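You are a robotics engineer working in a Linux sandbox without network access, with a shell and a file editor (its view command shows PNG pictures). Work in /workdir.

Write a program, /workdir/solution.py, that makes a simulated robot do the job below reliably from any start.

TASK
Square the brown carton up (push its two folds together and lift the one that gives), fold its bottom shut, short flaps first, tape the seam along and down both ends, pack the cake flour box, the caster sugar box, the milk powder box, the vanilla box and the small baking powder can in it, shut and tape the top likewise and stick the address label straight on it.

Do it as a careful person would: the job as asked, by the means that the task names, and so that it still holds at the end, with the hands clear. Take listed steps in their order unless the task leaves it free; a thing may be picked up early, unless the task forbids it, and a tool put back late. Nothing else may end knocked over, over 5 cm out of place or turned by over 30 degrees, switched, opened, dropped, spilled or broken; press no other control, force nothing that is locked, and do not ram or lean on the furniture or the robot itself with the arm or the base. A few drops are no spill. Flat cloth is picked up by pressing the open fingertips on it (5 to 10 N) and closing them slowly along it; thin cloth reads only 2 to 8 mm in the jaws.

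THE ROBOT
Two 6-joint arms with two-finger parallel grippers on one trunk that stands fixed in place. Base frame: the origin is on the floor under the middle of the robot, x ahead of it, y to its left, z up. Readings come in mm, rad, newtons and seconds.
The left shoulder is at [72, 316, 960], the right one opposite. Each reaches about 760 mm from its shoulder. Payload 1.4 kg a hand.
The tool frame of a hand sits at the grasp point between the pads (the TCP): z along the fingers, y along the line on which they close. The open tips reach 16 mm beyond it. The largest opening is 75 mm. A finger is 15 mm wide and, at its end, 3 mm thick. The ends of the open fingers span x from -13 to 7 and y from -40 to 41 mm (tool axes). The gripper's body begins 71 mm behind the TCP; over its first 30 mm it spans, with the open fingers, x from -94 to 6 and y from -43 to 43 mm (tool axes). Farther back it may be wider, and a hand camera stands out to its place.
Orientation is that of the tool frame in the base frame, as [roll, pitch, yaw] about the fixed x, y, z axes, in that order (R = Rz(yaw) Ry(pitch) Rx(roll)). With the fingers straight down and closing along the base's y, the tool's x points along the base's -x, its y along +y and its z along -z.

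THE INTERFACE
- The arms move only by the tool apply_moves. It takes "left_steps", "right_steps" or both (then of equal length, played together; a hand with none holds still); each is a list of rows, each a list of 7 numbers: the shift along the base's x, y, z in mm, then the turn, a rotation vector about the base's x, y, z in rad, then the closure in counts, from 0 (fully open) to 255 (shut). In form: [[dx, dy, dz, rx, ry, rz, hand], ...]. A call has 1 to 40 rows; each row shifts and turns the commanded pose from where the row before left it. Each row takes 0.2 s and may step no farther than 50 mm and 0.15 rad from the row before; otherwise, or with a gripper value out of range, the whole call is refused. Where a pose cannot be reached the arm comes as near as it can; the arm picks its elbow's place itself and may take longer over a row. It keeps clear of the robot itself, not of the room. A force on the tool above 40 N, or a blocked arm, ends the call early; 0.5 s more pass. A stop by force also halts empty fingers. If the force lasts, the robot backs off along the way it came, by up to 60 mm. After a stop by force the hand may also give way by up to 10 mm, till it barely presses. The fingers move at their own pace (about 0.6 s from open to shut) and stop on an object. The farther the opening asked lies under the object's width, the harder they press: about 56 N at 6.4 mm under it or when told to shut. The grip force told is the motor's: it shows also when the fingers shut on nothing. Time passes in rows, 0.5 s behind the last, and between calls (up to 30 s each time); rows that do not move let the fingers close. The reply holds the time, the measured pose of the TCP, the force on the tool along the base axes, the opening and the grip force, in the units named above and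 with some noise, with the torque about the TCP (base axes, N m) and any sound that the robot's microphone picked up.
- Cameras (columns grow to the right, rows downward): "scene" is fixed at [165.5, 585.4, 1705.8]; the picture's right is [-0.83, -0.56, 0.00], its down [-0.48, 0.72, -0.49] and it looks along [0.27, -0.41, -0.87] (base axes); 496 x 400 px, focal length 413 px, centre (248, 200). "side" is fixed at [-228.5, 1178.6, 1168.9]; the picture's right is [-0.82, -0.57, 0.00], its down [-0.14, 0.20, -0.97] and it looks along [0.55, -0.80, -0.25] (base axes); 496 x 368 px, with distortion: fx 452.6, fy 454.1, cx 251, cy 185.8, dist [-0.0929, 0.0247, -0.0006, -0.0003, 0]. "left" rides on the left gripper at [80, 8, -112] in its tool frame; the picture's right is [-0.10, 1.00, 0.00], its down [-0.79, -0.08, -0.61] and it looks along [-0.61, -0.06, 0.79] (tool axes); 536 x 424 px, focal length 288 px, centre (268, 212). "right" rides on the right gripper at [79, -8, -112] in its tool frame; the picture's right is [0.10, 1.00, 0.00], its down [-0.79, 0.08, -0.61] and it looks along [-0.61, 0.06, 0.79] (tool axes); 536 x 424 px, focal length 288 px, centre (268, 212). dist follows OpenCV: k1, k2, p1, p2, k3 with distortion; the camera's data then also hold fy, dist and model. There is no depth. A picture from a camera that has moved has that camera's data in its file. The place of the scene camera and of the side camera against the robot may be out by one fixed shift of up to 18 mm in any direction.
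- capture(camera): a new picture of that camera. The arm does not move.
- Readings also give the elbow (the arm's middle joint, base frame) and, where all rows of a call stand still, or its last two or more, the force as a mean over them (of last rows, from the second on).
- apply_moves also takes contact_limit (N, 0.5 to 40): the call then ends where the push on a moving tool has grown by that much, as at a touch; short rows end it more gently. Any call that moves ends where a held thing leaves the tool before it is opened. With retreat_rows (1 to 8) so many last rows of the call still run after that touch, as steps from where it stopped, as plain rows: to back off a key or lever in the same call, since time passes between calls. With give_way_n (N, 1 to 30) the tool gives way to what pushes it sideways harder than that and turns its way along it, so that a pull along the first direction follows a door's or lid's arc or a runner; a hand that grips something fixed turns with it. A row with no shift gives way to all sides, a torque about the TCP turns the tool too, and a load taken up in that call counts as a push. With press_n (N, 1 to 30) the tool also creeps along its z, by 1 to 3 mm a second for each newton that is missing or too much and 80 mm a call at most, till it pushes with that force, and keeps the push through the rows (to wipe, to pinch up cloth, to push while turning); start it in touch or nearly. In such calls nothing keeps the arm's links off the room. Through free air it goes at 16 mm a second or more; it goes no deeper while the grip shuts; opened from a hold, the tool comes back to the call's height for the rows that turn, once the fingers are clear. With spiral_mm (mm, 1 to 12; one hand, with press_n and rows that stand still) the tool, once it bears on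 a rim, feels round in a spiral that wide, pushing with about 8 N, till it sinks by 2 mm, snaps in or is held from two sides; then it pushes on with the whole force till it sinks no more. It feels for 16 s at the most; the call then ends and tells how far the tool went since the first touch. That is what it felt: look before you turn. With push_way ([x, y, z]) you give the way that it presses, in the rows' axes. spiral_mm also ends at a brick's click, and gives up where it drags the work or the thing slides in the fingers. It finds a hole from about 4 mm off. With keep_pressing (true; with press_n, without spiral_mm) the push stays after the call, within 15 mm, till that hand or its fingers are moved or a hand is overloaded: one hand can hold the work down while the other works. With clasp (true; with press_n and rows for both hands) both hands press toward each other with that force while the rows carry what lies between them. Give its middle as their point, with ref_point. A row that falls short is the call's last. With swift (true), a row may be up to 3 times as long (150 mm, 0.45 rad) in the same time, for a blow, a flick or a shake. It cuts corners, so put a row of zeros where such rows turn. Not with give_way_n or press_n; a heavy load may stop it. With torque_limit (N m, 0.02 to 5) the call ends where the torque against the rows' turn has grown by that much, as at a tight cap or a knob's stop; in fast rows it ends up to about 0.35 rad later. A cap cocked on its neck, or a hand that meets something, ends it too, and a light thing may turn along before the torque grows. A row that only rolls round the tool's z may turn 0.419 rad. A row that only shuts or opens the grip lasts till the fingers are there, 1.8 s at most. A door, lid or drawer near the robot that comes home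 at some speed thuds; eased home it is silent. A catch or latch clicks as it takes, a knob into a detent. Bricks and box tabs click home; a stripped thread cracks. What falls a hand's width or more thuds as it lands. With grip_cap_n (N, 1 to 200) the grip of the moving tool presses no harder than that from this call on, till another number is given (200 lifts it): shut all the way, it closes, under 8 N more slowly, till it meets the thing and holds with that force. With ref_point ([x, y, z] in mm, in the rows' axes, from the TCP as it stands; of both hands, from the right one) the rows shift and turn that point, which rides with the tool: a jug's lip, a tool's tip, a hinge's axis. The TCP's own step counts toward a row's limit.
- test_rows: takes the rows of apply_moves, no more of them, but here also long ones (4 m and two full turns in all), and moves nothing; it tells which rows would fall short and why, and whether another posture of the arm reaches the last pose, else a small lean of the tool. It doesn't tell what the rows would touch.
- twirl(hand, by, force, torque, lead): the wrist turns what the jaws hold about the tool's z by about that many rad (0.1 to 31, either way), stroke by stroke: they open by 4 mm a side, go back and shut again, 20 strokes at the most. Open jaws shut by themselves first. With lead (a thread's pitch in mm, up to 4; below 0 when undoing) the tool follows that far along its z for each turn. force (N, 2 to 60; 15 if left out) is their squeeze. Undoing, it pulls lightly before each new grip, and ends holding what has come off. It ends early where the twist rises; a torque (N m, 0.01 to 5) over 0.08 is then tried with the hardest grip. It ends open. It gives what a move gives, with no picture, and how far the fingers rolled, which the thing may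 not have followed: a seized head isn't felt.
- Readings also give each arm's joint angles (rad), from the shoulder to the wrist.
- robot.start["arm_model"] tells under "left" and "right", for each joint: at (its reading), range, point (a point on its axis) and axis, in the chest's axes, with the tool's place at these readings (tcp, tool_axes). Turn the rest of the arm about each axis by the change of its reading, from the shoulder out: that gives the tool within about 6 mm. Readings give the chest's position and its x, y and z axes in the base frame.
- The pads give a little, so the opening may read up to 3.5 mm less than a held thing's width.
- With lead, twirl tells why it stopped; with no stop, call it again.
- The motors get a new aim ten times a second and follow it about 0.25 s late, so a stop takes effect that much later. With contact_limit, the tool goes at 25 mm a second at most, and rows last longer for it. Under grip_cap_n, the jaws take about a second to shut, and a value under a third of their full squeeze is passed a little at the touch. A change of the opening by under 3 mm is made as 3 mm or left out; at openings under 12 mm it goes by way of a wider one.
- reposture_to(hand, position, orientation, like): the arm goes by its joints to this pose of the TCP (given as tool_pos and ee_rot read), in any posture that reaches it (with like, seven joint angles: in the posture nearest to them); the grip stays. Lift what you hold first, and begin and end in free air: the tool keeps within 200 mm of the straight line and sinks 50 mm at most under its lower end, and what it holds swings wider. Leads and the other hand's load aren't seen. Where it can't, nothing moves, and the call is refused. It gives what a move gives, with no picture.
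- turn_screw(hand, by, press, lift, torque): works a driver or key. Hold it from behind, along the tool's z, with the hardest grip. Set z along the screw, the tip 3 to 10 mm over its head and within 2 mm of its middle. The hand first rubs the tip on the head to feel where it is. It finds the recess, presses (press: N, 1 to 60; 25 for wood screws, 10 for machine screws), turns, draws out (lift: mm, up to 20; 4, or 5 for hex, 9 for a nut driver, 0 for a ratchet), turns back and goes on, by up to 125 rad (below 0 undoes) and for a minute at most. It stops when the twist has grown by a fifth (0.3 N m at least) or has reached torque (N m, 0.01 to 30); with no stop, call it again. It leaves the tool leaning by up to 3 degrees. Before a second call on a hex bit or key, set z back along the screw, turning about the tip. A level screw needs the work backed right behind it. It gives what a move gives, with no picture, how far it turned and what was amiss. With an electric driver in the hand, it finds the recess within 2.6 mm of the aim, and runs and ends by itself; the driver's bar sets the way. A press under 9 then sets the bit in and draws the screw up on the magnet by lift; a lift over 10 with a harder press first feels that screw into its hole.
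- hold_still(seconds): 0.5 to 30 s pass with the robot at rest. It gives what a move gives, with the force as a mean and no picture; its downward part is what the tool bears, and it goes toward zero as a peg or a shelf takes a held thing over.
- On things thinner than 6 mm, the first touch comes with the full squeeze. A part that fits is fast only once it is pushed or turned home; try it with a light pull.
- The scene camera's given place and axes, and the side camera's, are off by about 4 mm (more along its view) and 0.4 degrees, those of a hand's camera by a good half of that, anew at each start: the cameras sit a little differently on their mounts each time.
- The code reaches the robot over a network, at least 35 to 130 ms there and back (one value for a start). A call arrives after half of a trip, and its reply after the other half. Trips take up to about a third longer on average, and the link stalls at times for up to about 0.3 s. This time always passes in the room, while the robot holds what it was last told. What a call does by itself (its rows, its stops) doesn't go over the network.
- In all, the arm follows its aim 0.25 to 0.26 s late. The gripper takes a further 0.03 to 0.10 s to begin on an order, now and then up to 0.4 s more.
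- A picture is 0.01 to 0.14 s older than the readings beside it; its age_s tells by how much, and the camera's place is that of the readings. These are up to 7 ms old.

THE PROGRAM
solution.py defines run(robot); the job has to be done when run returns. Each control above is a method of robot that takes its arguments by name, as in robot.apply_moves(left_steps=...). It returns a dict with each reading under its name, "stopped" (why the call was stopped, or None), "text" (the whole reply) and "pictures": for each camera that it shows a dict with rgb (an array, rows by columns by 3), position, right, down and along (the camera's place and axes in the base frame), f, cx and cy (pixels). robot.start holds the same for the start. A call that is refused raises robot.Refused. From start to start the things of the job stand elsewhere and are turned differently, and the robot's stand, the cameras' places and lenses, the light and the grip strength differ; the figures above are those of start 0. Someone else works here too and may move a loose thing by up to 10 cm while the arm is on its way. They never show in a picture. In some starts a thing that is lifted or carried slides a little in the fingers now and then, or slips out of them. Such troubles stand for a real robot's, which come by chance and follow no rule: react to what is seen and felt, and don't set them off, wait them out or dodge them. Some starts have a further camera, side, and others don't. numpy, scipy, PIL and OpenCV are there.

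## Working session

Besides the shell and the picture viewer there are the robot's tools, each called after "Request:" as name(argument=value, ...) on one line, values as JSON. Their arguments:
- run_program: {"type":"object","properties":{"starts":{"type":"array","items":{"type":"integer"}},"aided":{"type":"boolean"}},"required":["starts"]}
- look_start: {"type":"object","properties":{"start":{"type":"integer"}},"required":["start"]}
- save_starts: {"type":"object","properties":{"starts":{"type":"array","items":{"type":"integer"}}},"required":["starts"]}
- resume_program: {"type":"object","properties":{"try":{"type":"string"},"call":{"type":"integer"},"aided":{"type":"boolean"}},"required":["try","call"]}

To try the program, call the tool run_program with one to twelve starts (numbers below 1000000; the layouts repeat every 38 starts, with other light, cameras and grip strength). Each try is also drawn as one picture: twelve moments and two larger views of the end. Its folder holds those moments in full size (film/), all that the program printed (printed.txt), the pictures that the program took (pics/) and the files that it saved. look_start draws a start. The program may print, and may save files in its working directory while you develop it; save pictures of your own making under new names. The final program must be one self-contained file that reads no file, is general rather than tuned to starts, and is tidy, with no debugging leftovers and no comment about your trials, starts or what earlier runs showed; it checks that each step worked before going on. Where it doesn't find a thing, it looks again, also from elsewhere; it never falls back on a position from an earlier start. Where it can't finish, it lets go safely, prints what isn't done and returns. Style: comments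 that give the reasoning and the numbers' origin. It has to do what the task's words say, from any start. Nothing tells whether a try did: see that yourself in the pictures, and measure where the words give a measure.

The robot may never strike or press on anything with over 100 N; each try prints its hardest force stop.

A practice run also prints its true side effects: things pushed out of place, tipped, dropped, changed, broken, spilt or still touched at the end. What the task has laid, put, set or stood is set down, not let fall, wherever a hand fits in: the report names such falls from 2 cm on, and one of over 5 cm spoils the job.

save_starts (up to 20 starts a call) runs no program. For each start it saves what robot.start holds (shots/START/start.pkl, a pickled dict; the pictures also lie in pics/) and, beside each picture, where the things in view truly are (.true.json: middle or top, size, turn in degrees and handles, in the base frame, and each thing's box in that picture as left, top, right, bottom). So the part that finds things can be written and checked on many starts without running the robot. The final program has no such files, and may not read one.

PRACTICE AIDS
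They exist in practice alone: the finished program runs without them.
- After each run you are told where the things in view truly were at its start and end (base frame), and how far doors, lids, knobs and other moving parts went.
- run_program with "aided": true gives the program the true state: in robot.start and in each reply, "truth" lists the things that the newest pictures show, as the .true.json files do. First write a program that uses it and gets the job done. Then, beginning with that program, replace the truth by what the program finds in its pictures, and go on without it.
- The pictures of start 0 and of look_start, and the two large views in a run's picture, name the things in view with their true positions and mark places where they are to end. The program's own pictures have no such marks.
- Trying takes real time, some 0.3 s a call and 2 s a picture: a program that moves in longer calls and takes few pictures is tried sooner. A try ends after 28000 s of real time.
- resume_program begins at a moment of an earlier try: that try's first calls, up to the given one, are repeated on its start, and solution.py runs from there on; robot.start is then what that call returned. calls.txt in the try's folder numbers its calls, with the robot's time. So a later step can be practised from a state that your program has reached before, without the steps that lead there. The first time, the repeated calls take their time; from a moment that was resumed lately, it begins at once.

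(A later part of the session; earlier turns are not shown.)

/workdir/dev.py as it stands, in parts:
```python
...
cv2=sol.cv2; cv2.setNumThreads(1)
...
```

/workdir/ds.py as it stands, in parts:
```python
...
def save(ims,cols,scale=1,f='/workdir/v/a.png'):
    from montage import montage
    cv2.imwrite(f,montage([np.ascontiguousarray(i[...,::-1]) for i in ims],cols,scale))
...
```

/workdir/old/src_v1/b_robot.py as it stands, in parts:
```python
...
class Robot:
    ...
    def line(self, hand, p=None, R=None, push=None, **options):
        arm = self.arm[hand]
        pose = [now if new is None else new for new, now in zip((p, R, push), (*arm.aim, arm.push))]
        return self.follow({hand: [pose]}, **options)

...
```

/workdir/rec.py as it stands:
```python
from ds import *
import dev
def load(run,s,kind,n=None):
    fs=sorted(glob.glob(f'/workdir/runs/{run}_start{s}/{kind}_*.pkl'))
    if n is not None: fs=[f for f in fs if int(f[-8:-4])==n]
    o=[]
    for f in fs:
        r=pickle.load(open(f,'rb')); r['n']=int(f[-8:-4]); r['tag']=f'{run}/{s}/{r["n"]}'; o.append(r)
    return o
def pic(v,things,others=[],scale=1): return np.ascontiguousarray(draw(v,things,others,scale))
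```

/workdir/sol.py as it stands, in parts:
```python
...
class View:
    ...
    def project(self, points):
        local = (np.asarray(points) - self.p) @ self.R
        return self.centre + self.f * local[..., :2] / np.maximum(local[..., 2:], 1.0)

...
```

```bash
cd /workdir && export OPENBLAS_NUM_THREADS=1 && grep -h "run_strip\|hold " runs/075_start111/moves.txt | head -22 | cut -c1-190; echo; grep -h "run_strip:1[45]" runs/075_start{76,96,101,106,111}/moves.txt | cut -c1-150; cat > /tmp/t.py <<'E'
from rec import *
ims=[]
for s,k in ((111,0),(111,4),(106,0),(106,4),(76,0),(76,4),(101,0),(96,0),(96,4)):
    fs=sorted(glob.glob(f'runs/075_start{s}/tape_*_0.pkl')); r=pickle.load(open(fs[k],'rb')); pts,ac,n=r['args']; v=r['views'][-1]
    a=np.arange(-70,70,.4); h=np.arange(40,-110,-.4); P=pts[0]+12*Z+h[:,None,None]*Z+a[None,:,None]*ac
    uv=v.project(P).astype(np.float32); im=cv2.remap(v.rgb,uv[...,0],uv[...,1],cv2.INTER_CUBIC)
    for z in (0,-20,-40,-60): cv2.line(im,(0,int((40-z)/.4)),(14,int((40-z)/.4)),(0,255,0),1)
    cv2.putText(im,'%d/%d'%(s,k),(40,20),0,.6,(255,0,0),2); ims.append(im)
save(ims,3,1)
E
python3 - < /tmp/t.py
```

```text
   hold 171 m0.35 [-1.3 -2.1  6.9]
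178 run_strip:10  r[ 493 -100  859] e[-2  1 -7] r[-1  1  1] F[ 5  1 -4] w21.8
   hold 179 m0.32 [-1.3 -2.1  6.9]
180 run_strip:12  r[497 -98 862] e[ 0  2 -3] r[0 1 0] F[ 2  0 -3] w21.8
   ! 183 run_strip:15 heard: rip
183 run_strip:15  r[490 -83 865] e[ 2 -7  0] r[ 0  0 -1] F[ 6 -7 -5] w21.8 l[392 107 917] e[-1 -4  0] r[0 0 0] F[-1  5 21] w39.5
   ! 184 run_strip:16 heard: rip
184 run_strip:16  r[487 -84 887] e[-1 -7 -3] r[-1  0 -1] F[ 4 -8 -8] w21.8
185 run_strip:17  r[472 -59 940] e[-5 -5 -1] r[0 0 0] F[-1 -1 -7] w21.8 l[389 108 915] e[-4 -3 -2] r[0 1 0] F[ 1  1 20] w39.5
   ! 186 run_strip:18 heard: rip
186 run_strip:18  r[474 -59 931] e[-2 -5  8] r[0 0 0] F[ 0  0 -1] w21.8
187 run_strip:20  r[475 -58 932] e[-2 -4  5] r[0 0 0] F[-2 -2  2] w21.8
   ! 188 run_strip:28 heard: rip
188 run_strip:28  r[459 -19 933] e[-1 -1  6] r[1 0 0] F[-2 -3  4] w21.8
   ! 189 run_strip:28 heard: rip
189 run_strip:28  r[437  22 934] e[-3  0  7] r[1 0 0] F[-1 -4  3] w21.8
190 run_strip:24  l[378 145 954] e[ 4 -1 -3] r[ 0 -1  0] F[-1  0 -2] w39.5
191 run_strip:25  l[332 473 973] e[3 3 0] r[ 1  0 -1] F[-2 -1 -2] w39.5
   ! 192 run_strip:28 heard: rip
192 run_strip:28  r[404  86 934] e[-6  6  7] r[2 1 0] F[-1 -3  2] w21.8
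   ! 193 run_strip:29 heard: snap
193 run_strip:29  r[ 413   64 1029] e[-3 -6  0] r[0 0 0] F[-1  0 -8] w21.8

208 run_strip:15  r[ 545 -138  854] e[ -1  -5 -12] r[ 0  1 -1] F[ 6 -7 -6] w21.9 l[452  51 918] e[ 2 -3  0] r[-1  0  0] F[-2  4 20] w39.7
263 run_strip:15  r[ 545 -138  860] e[-2 -3 -8] r[-1  1  0] F[ 7 -7 -5] w21.9 l[451  52 918] e[-3 -1 -2] r[0 1 0] F[-2  5 20] w40.0
   ! 322 run_strip:15 heard: rip
322 run_strip:15  r[ 547 -137  869] e[-1 -2  0] r[-1  0  0] F[ 6 -7 -5] w21.9 l[450  55 918] e[-4  1 -2] r[ 0  1 -1] F[-3  4 21] w40.0
401 run_strip:15  r[ 544 -114  865] e[-2 -3 -2] r[0 0 0] F[ 6 -8 -6] w21.9 l[482  94 918] e[-2  4 -1] r[0 1 0] F[-3  5 22] w40.0
238 run_strip:15  r[507 -56 858] e[-4  0 -8] r[0 1 0] F[ 6 -7 -6] w21.8 l[414 131 915] e[-7 -2 -3] r[0 1 0] F[-3  4 19] w39.6
   ! 349 run_strip:15 heard: rip
349 run_strip:15  r[457 -60 869] e[-2  1  2] r[0 0 1] F[ 5 -7 -5] w21.8 l[381 138 916] e[-5  1 -2] r[0 1 0] F[-1  4 22] w39.8
671 run_strip:15  r[457 -54 792] e[-7 -3 -4] r[-1  1  1] F[ 5 -7 -8] w21.8 l[423 154 841] e[-11  -2  -6] r[0 2 0] F[-1  4 19] w39.3
   ! 731 run_strip:15 heard: rip
731 run_strip:15  r[468 -52 793] e[-1 -1 -1] r[0 0 0] F[ 1 -7 -8] w21.8 l[428 158 840] e[-7  1 -5] r[1 2 0] F[-1  4 20] w39.8
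790 run_strip:15  r[476  87 808] e[-6  5  2] r[1 0 1] F[1 1 0] w30.9 l[384 283 841] e[-2  0 -2] r[0 0 0] F[-1  1  5] w39.8
   ! 211 run_strip:15 heard: rip
211 run_strip:15  r[508 -69 867] e[-2 -1  2] r[0 0 0] F[ 7 -6 -6] w21.7 l[413 116 917] e[ 0 -3  0] r[ 0 -1 -1] F[-3  5 20] w41.4
   ! 290 run_strip:15 heard: rip
290 run_strip:15  r[461 -88 867] e[-1  0  1] r[0 0 0] F[ 5 -7 -6] w21.7 l[384 107 917] e[-2 -1 -1] r[0 1 0] F[-3  4 20] w40.3
   ! 203 run_strip:15 heard: rip
203 run_strip:15  r[ 523 -128  868] e[-2 -1  2] r[0 0 0] F[ 5 -7 -6] w22.0 l[451  67 916] e[-1 -3 -1] r[-1  0  0] F[-1  3 19] w41.8
   ! 262 run_strip:15 heard: rip
262 run_strip:15  r[ 525 -127  868] e[ 0 -3  2] r[0 0 0] F[ 5 -7 -6] w21.8 l[446  73 916] e[-6 -1 -2] r[0 1 0] F[-2  4 19] w40.2
   ! 321 run_strip:15 heard: rip
321 run_strip:15  r[ 525 -127  866] e[ 0 -3  0] r[ 0  0 -1] F[ 5 -8 -5] w21.8 l[450  75 916] e[-3  1 -2] r[1 1 0] F[-3  4 19] w40.2
   ! 183 run_strip:15 heard: rip
183 run_strip:15  r[490 -83 865] e[ 2 -7  0] r[ 0  0 -1] F[ 6 -7 -5] w21.8 l[392 107 917] e[-1 -4  0] r[0 0 0] F[-1  5 21] w39.5
   ! 240 run_strip:15 heard: rip
240 run_strip:15  r[489 -78 869] e[ 0 -3  4] r[0 0 0] F[ 6 -7 -6] w21.8 l[392 110 917] e[-3 -2  0] r[ 0  0 -1] F[-2  6 22] w40.0
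   ! 297 run_strip:15 heard: rip
297 run_strip:15  r[486 -79 866] e[-4 -3  1] r[0 0 0] F[ 6 -7 -5] w21.8 l[390 109 917] e[-5 -2  0] r[ 0  1 -1] F[-2  5 22] w39.8
```

View /workdir/v/a.png

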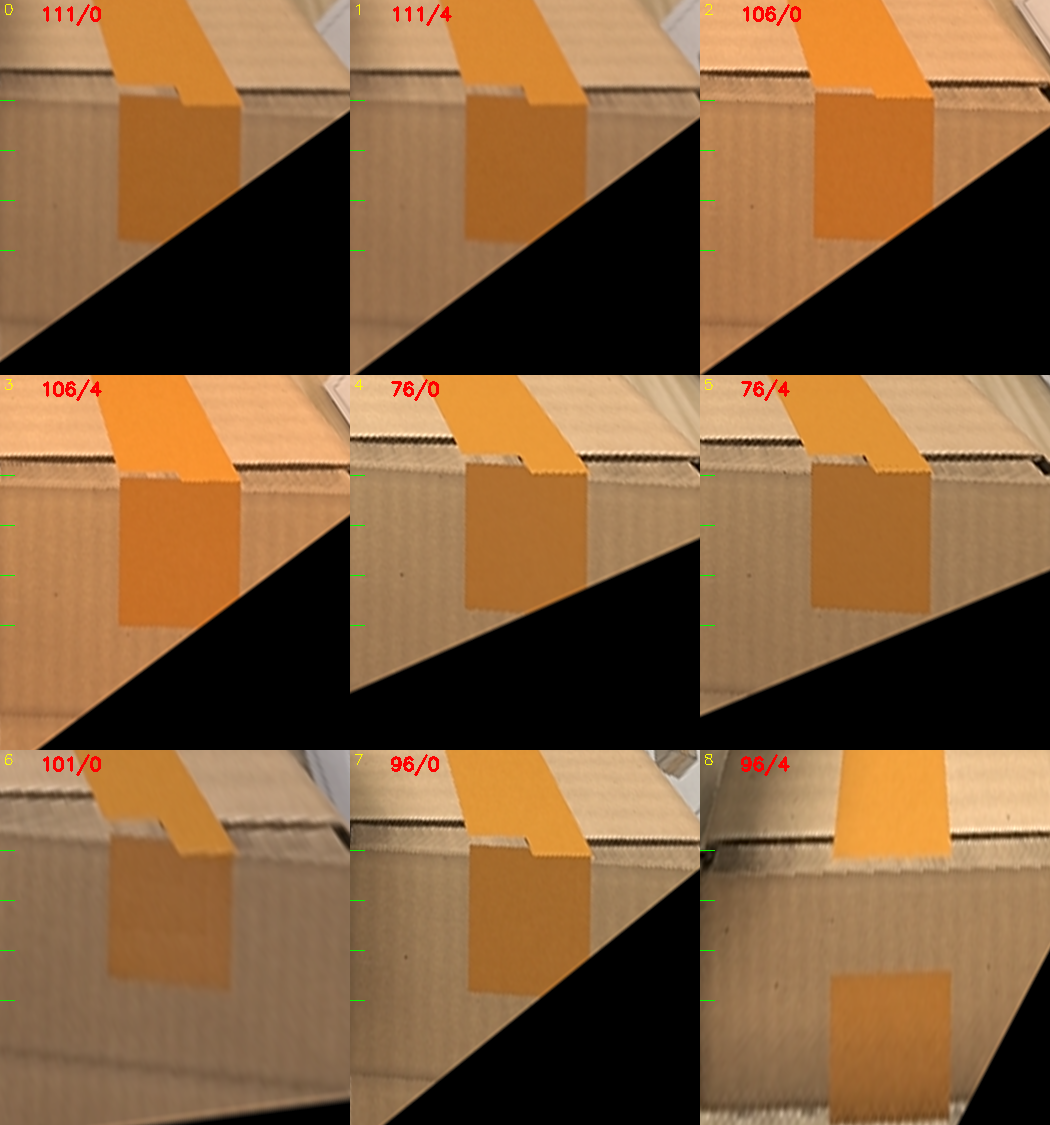

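```bash
cd /workdir && awk '($1>=655 && $1<=692) || ($1>=715 && $1<=745) || ($1>=775 && $1<=797) || (($1=="!"||$1=="hold") && $2>=655)' runs/075_start96/moves.txt | grep -v "measure\|put_gun\|grip_gun\|release" | cut -c1-160; ls runs/075_start96/film
```

```text
657 take_gun:6  r[ 538 -395  841] e[-5  0 -7] r[0 1 0] F[-1 -1 -6] w21.8
   hold 658 m0.37 [ 0.  -0.9 -1.1]
659 hold_shut:10  l[438 161 916] e[4 5 0] r[ 1 -1  0] F[-4  0 -1] w74.5
663 hold_shut:11  l[431 155 884] e[-3 -1  1] r[0 0 0] F[-1  1  2] w71.5
664 hold_shut:12  l[422 156 840] e[-12   0  -7] r[0 3 0] F[ 1  1 20] w39.5
666 run_strip:10  r[465 -76 789] e[-2  0 -7] r[-1  1  0] F[ 1  1 -2] w22.0
668 run_strip:12  r[483 -77 799] e[15 -1  4] r[ 0 -2 -2] F[ 0  1 -6] w21.8
671 run_strip:15  r[457 -54 792] e[-7 -3 -4] r[-1  1  1] F[ 5 -7 -8] w21.8 l[423 154 841] e[-11  -2  -6] r[0 2 0] F[-1  4 19] w39.3
672 run_strip:16  r[456 -55 815] e[-9 -3 -6] r[-1  2  0] F[ 1 -8 -8] w21.8
673 run_strip:17  r[454 -32 872] e[-7 -5  0] r[-1  1  1] F[-3 -3 -6] w21.8 l[422 156 840] e[-11   0  -7] r[0 3 0] F[-1  0 19] w39.3
674 run_strip:18  r[454 -33 856] e[-6 -6  2] r[-1  1  1] F[ 2  0 -2] w21.8
675 run_strip:20  r[455 -34 856] e[-6 -7 -1] r[-1  1  1] F[-1 -2  1] w21.8
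   ! 676 run_strip:28 heard: rip
676 run_strip:28  r[454  12 857] e[-6 -2 -1] r[0 1 1] F[-2 -4  3] w21.8
   ! 677 run_strip:28 heard: rip
677 run_strip:28  r[448  58 857] e[-5  0  0] r[0 1 1] F[-2 -5  2] w21.8
678 run_strip:24  l[431 195 885] e[ 3 -1 -2] r[0 0 1] F[ 0 -1 -1] w38.9
679 run_strip:25  l[334 474 971] e[ 5  4 -2] r[ 0  0 -1] F[ 0  1 -2] w38.9
   ! 680 run_strip:28 heard: rip
680 run_strip:28  r[438 126 858] e[-7  4  0] r[1 1 1] F[-2 -5  2] w21.8
   ! 681 run_strip:29 heard: snap
681 run_strip:29  r[443 106 959] e[-3 -5  0] r[-1  1  0] F[ 2  4 -3] w21.8
717 take_gun:6  r[ 541 -396  837] e[ -2  -1 -11] r[0 1 0] F[-1  0 -6] w21.8
   hold 718 m0.37 [ 0.8 -0.8  0.1]
719 hold_shut:10  l[435 157 892] e[0 1 3] r[0 1 1] F[-3  0 -1] w75.0
723 hold_shut:11  l[435 158 854] e[ 0  1 -1] r[0 0 0] F[1 0 2] w42.6
724 hold_shut:12  l[428 161 840] e[-8  4 -5] r[1 2 0] F[ 1  0 19] w39.8
726 run_strip:10  r[469 -75 787] e[-1  1 -6] r[0 0 0] F[ 1  1 -1] w21.8
   hold 727 m0.39 [-0.6 -1.7  0.3]
728 run_strip:12  r[468 -75 788] e[-3  1 -5] r[0 0 0] F[-1  0 -1] w21.8
   ! 731 run_strip:15 heard: rip
731 run_strip:15  r[468 -52 793] e[-1 -1 -1] r[0 0 0] F[ 1 -7 -8] w21.8 l[428 158 840] e[-7  1 -5] r[1 2 0] F[-1  4 20] w39.8
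   ! 732 run_strip:16 heard: rip
732 run_strip:16  r[465 -52 818] e[-3 -1  0] r[0 0 0] F[ 0 -9 -8] w21.8
733 run_strip:17  r[462 -29 874] e[-3 -3  5] r[0 0 0] F[-4 -4 -4] w21.8 l[427 160 839] e[-9  4 -6] r[1 2 0] F[ 0  0 20] w39.8
734 run_strip:18  r[462 -32 856] e[-3 -5  5] r[-1  1 -1] F[ 1  1 -1] w21.8
735 run_strip:20  r[432 -64 820] e[-32 -38 -35] r[-8  7  0] F[ 0  0 -2] w21.8
   ! 736 run_strip:28 heard: snap
736 run_strip:28  r[433 -62 788] e[-51 -79 -67] r[-15  12  -3] F[-3 -8 -3] w21.8
737 run_strip:28  r[445 -66 784] e[ -57 -131  -71] r[-23  13  -8] F[ -4 -13   0] w21.8
738 run_strip:24  l[434 195 881] e[ 5 -1 -4] r[ 0 -1  0] F[ 0  0 -2] w39.6
739 run_strip:25  l[334 473 969] e[ 5  3 -4] r[ 0  0 -1] F[ 0 -1 -3] w39.6
740 run_strip:28  r[457  68 769] e[-48 -64 -86] r[-14  11   0] F[-3 -8 -3] w21.8
741 run_strip:29  r[507 116 959] e[ 0 -4  2] r[-1  0  0] F[ 4  4 -4] w21.8
   hold 743 m0.38 [ 3.9 -0.4  5.8]
777 take_gun:6  r[ 539 -396  841] e[-4 -2 -7] r[0 1 0] F[-1  0 -6] w21.8
   hold 778 m0.37 [ 1.4 -0.9  0.6]
779 hold_shut:10  l[391 286 887] e[0 2 0] r[0 0 0] F[0 1 2] w74.3
783 hold_shut:11  l[391 283 853] e[ 1 -1  0] r[0 0 0] F[0 0 2] w42.8
784 hold_shut:12  l[383 284 840] e[-7  0 -4] r[0 1 0] F[ 0  1 21] w39.8
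785 run_strip:10  r[468  64 791] e[-3  1 -1] r[0 0 0] F[-4 -2 -3] w21.8
787 run_strip:12  r[473  64 784] e[ 1  0 -7] r[ 0  0 -1] F[-1  0 -7] w21.8
790 run_strip:15  r[476  87 808] e[-6  5  2] r[1 0 1] F[1 1 0] w30.9 l[384 283 841] e[-2  0 -2] r[0 0 0] F[-1  1  5] w39.8
791 relax:2  l[384 282 841] e[ 0 -1  0] r[0 0 0] F[1 4 8] w39.8 r[481  69 792] e[  5 -18 -16] r[-3  1 -2] F[ 1 -3 -7] w21.8
793 withdraw:9  l[387 279 904] e[ 3 -4 -8] r[0 0 0] F[ 0  1 -1] w39.8
794 withdraw:9  r[482  70 867] e[  7 -18 -12] r[-3  0 -1] F[-1 -2 -7] w21.8
00_0s.png
01_74s.png
02_117s.png
03_198s.png
04_282s.png
05_397s.png
06_559s.png
07_779s.png
08_1016s.png
09_1255s.png
10_1477s.png
11_1631s.png
```

```bash
cd /workdir && wc -l src/*.py && cat src/a_base.py src/b_robot.py
```

```text
   214 src/a_base.py
   280 src/b_robot.py
   127 src/b_room.py
   190 src/c_calib.py
   237 src/c_sight.py
   109 src/d_carton.py
    47 src/e_things.py
   101 src/f_poses.py
   230 src/g_job.py
   256 src/h_erect.py
   141 src/i_shut.py
   231 src/j_tape.py
   161 src/k_move.py
   184 src/l_pack.py
   152 src/m_label.py
    58 src/z_run.py
  2718 total
from copy import copy
from functools import cached_property
from itertools import product

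import cv2
import numpy as np
from scipy.linalg import block_diag
from scipy.sparse.csgraph import dijkstra
from scipy.spatial.distance import cdist
from scipy.spatial.transform import Rotation

# ----------------------------------------------------------------------------------------------
# Geometry. Lengths in mm; a pose is (point, rotation matrix) in the base frame.
# ----------------------------------------------------------------------------------------------
X, Y, Z = np.eye(3)
LEFT, RIGHT = "left", "right"
SIDE = {LEFT: 1, RIGHT: -1}
OTHER = {LEFT: RIGHT, RIGHT: LEFT}


class Trouble(Exception):
    """A step could not be brought about; the message says which."""


def require(good, otherwise):
    if not good:
        raise Trouble(otherwise)


def vec(*values):
    return np.array(values, float)


def unit(v):
    return np.asarray(v, float) / np.linalg.norm(v)


def sind(degrees):
    return np.sin(np.radians(degrees))


def cosd(degrees):
    return np.cos(np.radians(degrees))


def azimuth(v):
    return np.degrees(np.arctan2(v[1], v[0]))


def turned(rotvec):
    return cv2.Rodrigues(np.asarray(rotvec, float))[0]


def rot(axis, degrees):
    return turned(unit(axis) * np.radians(degrees))


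def rotvec(R):
    return Rotation.from_matrix(R).as_rotvec()


def cross(a, b):
    return vec(a[1] * b[2] - a[2] * b[1], a[2] * b[0] - a[0] * b[2], a[0] * b[1] - a[1] * b[0])


def frame(z, x=None, y=None):
    """Axes with z as given, and x (or y) as near to the given direction as it can be."""
    z = unit(z)
    if y is None:
        y = cross(z, x)
    x = unit(cross(y, z))
    return np.column_stack([x, cross(z, x), z])


# ----------------------------------------------------------------------------------------------
# The arms. robot.start["arm_model"], turned back to all joints at zero, gives these figures.
# ----------------------------------------------------------------------------------------------
JOINT_RANGE = np.array([[-2.583, 3.019], [-1.536, 2.059], [0.035, 3.054],
                        [-1.536, 1.536], [0.035, 3.107], [-2.059, 2.059]])
UPPER_ARM, FOREARM, FOREARM_KINK, WRIST_LINK = 264.0, np.hypot(245, 60), np.arctan2(60, 245), 74.0
WRIST_TO_TCP = vec(44, 0, 166.3)
JOINT_LEVER = vec(400, 400, 330, 230, 170, 110)    # about how far a radian of each joint moves the hand


def chain(hand, q):
    """Tool pose at joint angles q, and a point on each joint's axis with that axis."""
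    s = SIDE[hand]
    out, across = vec(np.cos(q[0]), -s * np.sin(q[0]), 0), vec(s * np.sin(q[0]), np.cos(q[0]), 0)

    def leaning(angle):
        return out * np.sin(angle) + Z * np.cos(angle)

    foot = vec(60, 300 * s, 960)
    shoulder = foot + 20 * out
    elbow = shoulder + UPPER_ARM * leaning(q[1])
    knuckle = elbow + FOREARM * leaning(q[1] + q[2] - FOREARM_KINK)
    link, normal = leaning(q[1] + q[2] + q[3]), leaning(q[1] + q[2] + q[3] + np.pi / 2)
    wrist = knuckle + WRIST_LINK * link
    z = link * np.sin(q[4]) - s * across * np.cos(q[4])
    x = normal * np.cos(q[5]) - s * cross(z, normal) * np.sin(q[5])
    R = np.column_stack([x, cross(z, x), z])
    points = np.array([foot, shoulder, elbow, knuckle, wrist, wrist])
    axes = np.array([-s * Z, across, across, across, -s * normal, -s * z])
    return wrist + R @ WRIST_TO_TCP, R, points, axes


def pose_at(hand, q):
    return chain(hand, q)[:2]


def joints_for(hand, p, R, offset=0.0):
    """Joint angles for a tool pose, and the room (rad) from their readings to the nearest limit; < 0: no reach."""
    s = SIDE[hand]
    wrist = p - R @ WRIST_TO_TCP - vec(60, 300 * s, 960)
    azimuth = np.arctan2(wrist[1], wrist[0])
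    out = vec(np.cos(azimuth), np.sin(azimuth), 0)
    z = R[:, 2]
    pitch = np.arctan2(z @ out, z[2])
    if pitch < -1:
        pitch += 2 * np.pi
    normal = out * np.cos(pitch) - Z * np.sin(pitch)
    r, h = wrist @ out - 20 - WRIST_LINK * np.sin(pitch), wrist[2] - WRIST_LINK * np.cos(pitch)
    span = np.hypot(r, h)
    bend = np.arccos(np.clip((span ** 2 - UPPER_ARM ** 2 - FOREARM ** 2) / (2 * UPPER_ARM * FOREARM), -1, 1))
    q2 = np.arctan2(r, h) - np.arctan2(FOREARM * np.sin(bend), UPPER_ARM + FOREARM * np.cos(bend))
    q3 = bend + FOREARM_KINK
    q = vec(-s * azimuth, q2, q3, pitch - q2 - q3, np.arccos(np.clip(-s * (z @ cross(Z, out)), -1, 1)),
            -s * np.arctan2(-(R[:, 1] @ normal), R[:, 0] @ normal))
    # The last 8 mm before the arm is stretched straight count as out of reach.
    stretch = (UPPER_ARM + FOREARM - 8 - span) / 100
    return q, min((q - offset - JOINT_RANGE[:, 0]).min(), (JOINT_RANGE[:, 1] - q + offset).min(), stretch)


def torques(hand, q, force, at):
    """Joint torques (N m) from a force (N) at a point given in tool axes."""
    p, R, points, axes = chain(hand, q)
    return np.einsum("ij,ij->i", np.cross((p + R @ at - points) / 1000, force), axes)


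def own_weight(hand, q):
    """Joint torques (N m) from the links' weight; the masses (kg) are those usual for such an arm."""
    p, R, points, axes = chain(hand, q)
    links = [(1.24, (points[1] + points[2]) / 2), (0.85, (points[2] + points[3]) / 2),
             (0.46, 0.2 * points[3] + 0.8 * points[4]), (0.35, points[4] + 35 * R[:, 2]),
             (0.70, p + R @ vec(-40, 0, -85))]
    total = np.zeros(6)
    for k, (mass, centre) in enumerate(links):
        lever = (centre - points[:k + 2]) / 1000
        total[:k + 2] += 9.81 * mass * (lever[:, 0] * axes[:k + 2, 1] - lever[:, 1] * axes[:k + 2, 0])
    return total


class View:
    """A hand's picture, without the rows that its gripper fills, and the pose of its camera (axes: right, down, along)."""

    def __init__(self, picture):
        self.rgb = np.array(picture["rgb"][:296])
        self.p = vec(*picture["position"])
        self.R = Rotation.from_matrix(np.array([picture["right"], picture["down"], picture["along"]]).T).as_matrix()
        self.f = picture["f"]
        # Pixel centres lie at whole numbers here, half a pixel off the camera's own count.
        self.centre = vec(picture["cx"], picture["cy"]) - 0.5
        self.free = np.ones(self.rgb.shape[:2], bool)
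        self.colour_maps = {}

    def project(self, points):
        local = (np.asarray(points) - self.p) @ self.R
        return self.centre + self.f * local[..., :2] / np.maximum(local[..., 2:], 1.0)

    def rays(self, pixels):
        flat = (np.asarray(pixels, float) - self.centre) / self.f
        return np.concatenate([flat, np.ones(flat.shape[:-1] + (1,))], -1) @ self.R.T

    def shows(self, pixels):
        u, v = np.moveaxis(np.round(pixels).astype(int), -1, 0)
        rows, columns = self.free.shape
        inside = (u > 2) & (u < columns - 3) & (v > 2) & (v < rows - 3)
        return inside & self.free[v * inside, u * inside]

    @cached_property
    def gradients(self):
        """Slopes to the right and downward, of log brightness and two colour contrasts: free of the exposure."""
        logs = np.log(cv2.GaussianBlur(self.rgb.astype(np.float32), (0, 0), 0.6) + 20)
        planes = logs @ np.float32([[1 / 3, 1, 0], [1 / 3, -1, 1], [1 / 3, 0, -1]])
        return [cv2.Scharr(planes, -1, *way, scale=1 / 32) * self.free[..., None] for way in ((1, 0), (0, 1))]

    def gradients_at(self, pixels):
        return np.concatenate([cv2.remap(g, np.float32(pixels), None, cv2.INTER_LINEAR) for g in self.gradients], -1)

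    @cached_property
    def edge_maps(self):
        """For eight directions, at half size: the strongest such edge within 4 pixels, less what is usual there."""
        maps, gradients = [], np.concatenate([cv2.blur(g, (2, 2)) for g in self.gradients], -1)
        for angle in np.arange(8) * np.pi / 8:
            near = cv2.dilate(edge_strength(gradients, np.float32([-np.sin(angle), np.cos(angle)])), np.ones((6, 6)))
            near = cv2.GaussianBlur(near, (0, 0), 1.5)[::2, ::2]
            maps.append(np.pad((near - cv2.blur(near, (21, 21))) * self.free[::2, ::2], 1))
        return np.array(maps)

    def half_size(self, pixels):
        """Rows and columns in the maps, which are of half the size and have a border of zeros."""
        last = (vec(*self.free.shape[::-1]) + 1) // 2 + 1
        return tuple(np.moveaxis(np.clip(pixels / 2 + 1.5, 0, last).astype(int), -1, 0)[::-1])

    def near_edges(self, pixels, directions):
        return self.edge_maps[(np.round(directions * 8 / np.pi).astype(int) % 8, *self.half_size(pixels))]

    def coloured(self, pixels, hue, saturation):
        """How much more of a colour there is at these pixels than all round them. Colour casts shift hues by 12 degrees."""
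        if hue not in self.colour_maps:
            h, s, v = np.moveaxis(cv2.cvtColor(self.rgb.astype(np.float32) / 255, cv2.COLOR_RGB2HSV), -1, 0)
            like = (np.abs((h - hue + 180) % 360 - 180) < 18) * np.clip((s - saturation) / 0.15, 0, 1) * (v > 0.15) * self.free
            self.colour_maps[hue] = np.pad((cv2.blur(like, (5, 5)) - cv2.blur(like, (121, 121)))[::2, ::2], 1)
        return self.colour_maps[hue][self.half_size(pixels)]
# ----------------------------------------------------------------------------------------------
# Moving the soft arms to true poses.
# ----------------------------------------------------------------------------------------------
# A joint comes to rest this far behind its command (measured on free moves, rad).
FRICTION_LAG = np.radians([0.35, 0.75, 0.9, 0.85, 0.8, 0.65])
# Motor torque for each radian of lag (N m), from the lag under known loads.
STIFFNESS = vec(80, 80, 80, 10, 10, 10)
# Give of the gears between a motor and its link (rad for each N m), from bundle-adjusted pictures.
GEAR_GIVE = np.radians([0.04, 0.04, 0.04, 0.35, 0.8, 0.5])
OPEN, SHUT = 0, 255


def jaws(width):
    """The closure in counts for an opening in mm."""
    return int(round(255 * (1 - np.clip(width, 0, 75) / 75)))


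class Arm:
    """What is known of one arm: how its true joints differ from the read ones, and its command."""

    def __init__(self, hand, reading):
        self.hand = hand
        self.offset = np.zeros(6)    # true minus read joint angles, found from pictures
        self.give = GEAR_GIVE.copy()
        self.mount = np.zeros(6)     # error of the camera's stated place (mm) and turn (rad), tool axes
        self.bias = np.zeros(6)      # lag that friction and load don't explain, learnt while moving
        self.way = np.zeros(6)       # the direction in which each joint moved last
        self.load = (0.0, np.zeros(3))    # weight (N) in the hand and its centre in tool axes
        self.held = None             # its shape, as balls in tool axes
        self.push = np.zeros(3)      # force (N) that it is to exert
        self.touch = vec(-3, 0, 16)  # the point, in tool axes, with which it does so
        self.grip = jaws(reading[hand + "_grip_width"])
        self.read(reading)
        self.command = self.read_pose
        self.aim = self.pose()

    def read(self, reading):
        h = self.hand
        self.read_pose = (vec(*reading[h + "_tool_pos"]), Rotation.from_euler("xyz", reading[h + "_ee_rot"]).as_matrix())
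        self.q = joints_for(h, *self.read_pose)[0]
        self.force = vec(*reading.get(h + "_mean force", reading[h + "_contact_force"]))
        self.twist = vec(*reading[h + "_torque"])
        self.width = reading[h + "_grip_width"]

    def load_torque(self, q):
        return torques(self.hand, q, -self.load[0] * Z, self.load[1]) - torques(self.hand, q, self.push, self.touch)

    def true_minus_read(self, q):
        return self.offset + self.give * (own_weight(self.hand, q) + self.load_torque(q))

    def pose(self):
        """The true pose of the tool."""
        return pose_at(self.hand, self.q + self.true_minus_read(self.q))

    def point(self, in_tool):
        p, R = self.pose()
        return p + R @ in_tool

    def reading_for(self, pose):
        """The joint readings at which the tool truly has this pose."""
        q = joints_for(self.hand, *pose)[0]
        return q - self.true_minus_read(q)

    def room(self, pose):
        return joints_for(self.hand, *pose[:2], self.offset)[1]

    def balls(self, q=None):
        return arm_balls(self.hand, joints_for(self.hand, *self.aim)[0] if q is None else q, self.width, self.held)

    def command_for(self, q):
        return q + self.bias + self.way * FRICTION_LAG - self.load_torque(q) / STIFFNESS


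def row(a, b):
    """The row that leads from one command (point, axes, closure) to the next."""
    return [*map(float, b[0] - a[0]), *map(float, rotvec(b[1] @ a[1].T)), int(round(b[2]))]


def between(a, b, t):
    return a[0] + (b[0] - a[0]) * t, turned(rotvec(b[1] @ a[1].T) * t) @ a[1]


def distance(a, b):
    return max(np.linalg.norm(a[0] - b[0]), 250 * np.linalg.norm(rotvec(a[1] @ b[1].T)))


def spaced(way, count=None):
    """Evenly spaced postures along a way through joint space, some 30 mm apart unless a count is given."""
    gone = np.r_[0, np.cumsum(np.linalg.norm(np.diff(way, axis=0) * JOINT_LEVER, axis=1) + 1e-6)]
    at = np.linspace(0, gone[-1], 1 + (count or int(gone[-1] / 30) + 1))[1:]
    return np.column_stack([np.interp(at, gone, joint) for joint in np.transpose(way)])


class Robot:
    """Both arms, moved along true poses."""

    def __init__(self, link):
        self.link = link
        self.arm = {hand: Arm(hand, link.start) for hand in SIDE}
        self.reading = link.start
        self.room = Room()

    def send(self, commands, **options):
        """Play up to 40 commands, each a row, for one hand or both."""
        rows = {hand + "_steps": list(map(row, [self.arm[hand].command, *steps], steps)) for hand, steps in commands.items()}
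        try:
            self.reading = self.link.apply_moves(**rows, **options)
        except self.link.Refused as refusal:
            for hand in commands:
                self.arm[hand].aim = self.arm[hand].pose()
            raise Trouble(f"the robot refused a move ({refusal})") from None
        for arm in self.arm.values():
            arm.read(self.reading)
        short = self.reading["stopped"] or "out of reach" in self.reading["text"] and "a move fell short"
        for hand, steps in commands.items():
            arm = self.arm[hand]
            arm.command, arm.grip = steps[-1][:2], steps[-1][2]
            if short:
                # The robot has then set its command to the pose that it reached.
                arm.command, arm.aim, arm.push = arm.read_pose, arm.pose(), 0 * Z
        require(not short, short)

    def follow(self, paths, speed=150.0, wait=0, **options):
        """Lead the hands through their lists of waypoints (of equal length) in straight lines.

        A waypoint is a pose, to which the force that the hand is to exert and then its closure may
        be added. speed is in mm/s, a radian of turn counting as 250 mm. wait rows stand still at the end.
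        """
        points = {hand: [] for hand in paths}
        last = {hand: (*self.arm[hand].aim, self.arm[hand].push, self.arm[hand].grip) for hand in paths}
        for step in zip(*paths.values()):
            far = max(distance(point, last[hand]) for hand, point in zip(paths, step))
            count = max(1, int(np.ceil(far / min(0.2 * speed, 32.0) - 0.1)))
            for hand, point in zip(paths, step):
                a, b = last[hand], (*point, *last[hand][len(point):])
                points[hand] += [(*between(a, b, t), a[2] + (b[2] - a[2]) * t, a[3] + (b[3] - a[3]) * t)
                                 for t in np.arange(1, count + 1) / count]
                last[hand] = b
        for hand in paths:
            for point in points[hand]:
                if self.arm[hand].room(point[:2]) < -0.03:
                    raise Trouble(f"the {hand} arm cannot reach {np.round(point[0])}")
        commands = {}
        for hand in paths:
            arm = self.arm[hand]
            turning_point = arm.reading_for(arm.aim)
            commands[hand] = []
            for p, R, push, grip in points[hand] + points[hand][-1:] * wait:
                arm.aim, arm.push = (p, R), push
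                q = arm.reading_for(arm.aim)
                # The allowance for friction swings over as a joint turns back, within 0.4 degrees.
                arm.way = np.clip(arm.way + (q - turning_point) / 0.0035, -1, 1)
                turning_point = q
                commands[hand].append((*pose_at(hand, np.clip(arm.command_for(q), *(JOINT_RANGE + [0.01, -0.01]).T)), grip))
        self.play(commands, **options)

    def play(self, commands, **options):
        """Send commanded poses (and closures), splitting steps over the limits of 50 mm and 0.15 rad."""
        steps = {hand: [self.arm[hand].command] for hand in commands}
        for ends in zip(*commands.values()):
            starts = [steps[hand][-1] for hand in commands]
            parts = int(max(max(np.linalg.norm(b[0] - a[0]) / 49, np.linalg.norm(rotvec(b[1] @ a[1].T)) / 0.148)
                            for a, b in zip(starts, ends))) + 1
            for hand, a, b in zip(commands, starts, ends):
                steps[hand] += [(*between(a, b, (k + 1) / parts), (*b, self.arm[hand].grip)[2]) for k in range(parts)]
        for first in range(1, max(map(len, steps.values())), 40):
            self.send({hand: steps[hand][first:first + 40] for hand in steps}, **options)

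    def lead(self, hand, *waypoints, **options):
        self.follow({hand: waypoints}, **options)

    def lead_both(self, *stages, **options):
        """Each stage holds a waypoint for either hand."""
        self.follow({hand: [stage[hand] for stage in stages] for hand in SIDE}, **options)

    def shift(self, hand, by, **options):
        self.lead(hand, shifted(self.arm[hand].aim, by), **options)

    def swing(self, goals, **options):
        """Turn all joints evenly to the goals, which keeps them within their ranges."""
        ways = {hand: np.linspace(*(joints_for(hand, *end)[0] for end in (self.arm[hand].aim, goal)), 7)[1:] for hand, goal in goals.items()}
        self.follow({hand: [pose_at(hand, q) for q in way] for hand, way in ways.items()}, **options)

    def travel(self, goals, speed=220.0, **options):
        """Take hands to their goals by free ways: together if they stay apart, else one after the other."""
        goals = {hand: goal for hand, goal in goals.items() if distance(goal, self.arm[hand].aim) > 0.5}
        if len(goals) == 2:
            ways = {hand: self.room.route(self.arm[hand], goal, None) for hand, goal in goals.items()}
            count = max(len(spaced(way)) for way in ways.values())
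            ways = {hand: spaced(way, count) for hand, way in ways.items()}
            apart = [apartness(self.arm[LEFT].balls(a), self.arm[RIGHT].balls(b)) for a, b in zip(ways[LEFT], ways[RIGHT])]
            if min(apart) >= min(35, apart[0] - 2, apart[-1] - 2):
                return self.follow({hand: [pose_at(hand, q) for q in way] for hand, way in ways.items()}, speed, **options)
        # The hand whose goal lies farther from the other hand goes first.
        for hand in sorted(goals, key=lambda h: -apartness(self.arm[h].balls(joints_for(h, *goals[h][:2])[0]), self.arm[OTHER[h]].balls())):
            way = spaced(self.room.route(self.arm[hand], goals[hand], self.arm[OTHER[hand]].balls()))
            self.follow({hand: [pose_at(hand, q) for q in way]}, speed, **options)

    def settle(self, *hands, within=1.5, tries=3):
        """In free air: nudge the joints that friction has left off their aim."""
        for _ in range(tries):
            commands = {}
            for hand in hands:
                arm = self.arm[hand]
                p, R = arm.pose()
                if max(np.linalg.norm(p - arm.aim[0]), 120 * np.linalg.norm(rotvec(R @ arm.aim[1].T))) < within:
                    continue
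                q = arm.reading_for(arm.aim)
                error = q - arm.q
                off = np.abs(error) > np.radians([0.1, 0.12, 0.12, 0.25, 0.25, 0.4])
                onward = off & (error * arm.way > 0)
                arm.bias = np.clip(arm.bias + np.where(onward, 0.9 * error, 0.4 * error * off), -0.06, 0.06)
                arm.way = np.where(off & ~onward, 0.8 * np.sign(error), arm.way)
                commands[hand] = [pose_at(hand, arm.command_for(q))] * 2
            if not commands:
                return
            self.play(commands)

    def catch_up(self, hands, axes, within=3.0):
        """Under load the hands trail their aims: aim beyond by what is still missing along these axes."""
        arms = [self.arm[hand] for hand in hands]
        goals = [arm.aim[0] + arm.aim[1] @ arm.touch for arm in arms]
        for _ in range(2):
            missing = np.array([(goal - arm.point(arm.touch)) * axes for goal, arm in zip(goals, arms)])
            if np.linalg.norm(missing, axis=1).max() > within:
                self.follow({arm.hand: [shifted(arm.aim, by)] for arm, by in zip(arms, np.clip(0.8 * missing, -12, 12))}, speed=30, wait=2)

    def relax(self):
        """Both hands at once stop pushing and stay where they are; one alone would let the other lunge."""
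        self.lead_both({hand: (*arm.pose(), 0 * Z) for hand, arm in self.arm.items()}, speed=40, wait=1)

    def grip(self, closures, wait=2, **options):
        for hand, closure in closures.items():
            self.arm[hand].grip = closure
        self.play({hand: [self.arm[hand].command] * wait for hand in closures}, **options)

    def pause(self, seconds):
        self.link.hold_still(seconds=seconds)

    def look(self, hand):
        """A picture from a hand's camera, placed by the arm's true pose."""
        arm = self.arm[hand]
        view = View(self.link.capture(camera=hand)["pictures"][hand])
        p, R = arm.read_pose
        view.hand, view.q, view.torque = hand, arm.q, own_weight(hand, arm.q) + arm.load_torque(arm.q)
        view.on_tool = R.T @ (view.p - p), R.T @ view.R
        place(view, arm)
        other = self.arm[OTHER[hand]]
        view.free = clear_of_fingers(view.rgb.shape[:2], arm.width) & clear_of(view, other.balls() + [0, 0, 0, 14])
        if arm.held is not None:
            view.free &= clear_of(view, carried(arm.held, *arm.pose()))
        return view


def place(view, arm, play=0.0):
    """Set a hand picture's pose from its joint readings; play is an extra turn of each joint."""
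    p, R = pose_at(view.hand, view.q + arm.offset + arm.give * view.torque + play)
    view.p = p + R @ (view.on_tool[0] + arm.mount[:3])
    view.R = R @ turned(arm.mount[3:]) @ view.on_tool[1]
    # How far the camera may yet be shifted and turned: by the joints' play, and by 1 mm and 0.1 degrees more.
    by_play = camera_slopes(view)[0] * PLAY_SPREAD
    view.doubt = by_play @ by_play.T + np.diag(np.repeat([1, np.radians(0.1)], 3) ** 2)


def clear_of_fingers(shape, width):
    """Where a hand's picture is not hidden by its own gripper (outlines read off such pictures)."""
    hidden = np.zeros(shape, np.uint8)
    inward = 2.0 * (75 - width) / 2
    for side in (-1, 1):
        outline = [(76 - inward, 156), (58 - inward, 172), (58 - 1.3 * inward, 300), (250 - 2.2 * inward, 300)]
        cv2.fillConvexPoly(hidden, np.int32([(268 + side * u, v) for u, v in outline]), 1)
    return hidden == 0


def clear_of(view, balls):
    hidden = np.zeros(view.free.shape, np.uint8)
    for pixel, depth, radius in zip(view.project(balls[:, :3]), (balls[:, :3] - view.p) @ view.R[:, 2], balls[:, 3]):
        if depth > radius + 20:
            cv2.circle(hidden, np.int32(pixel).tolist(), int(1.15 * view.f * radius / depth), 1, -1)
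    return hidden == 0
```

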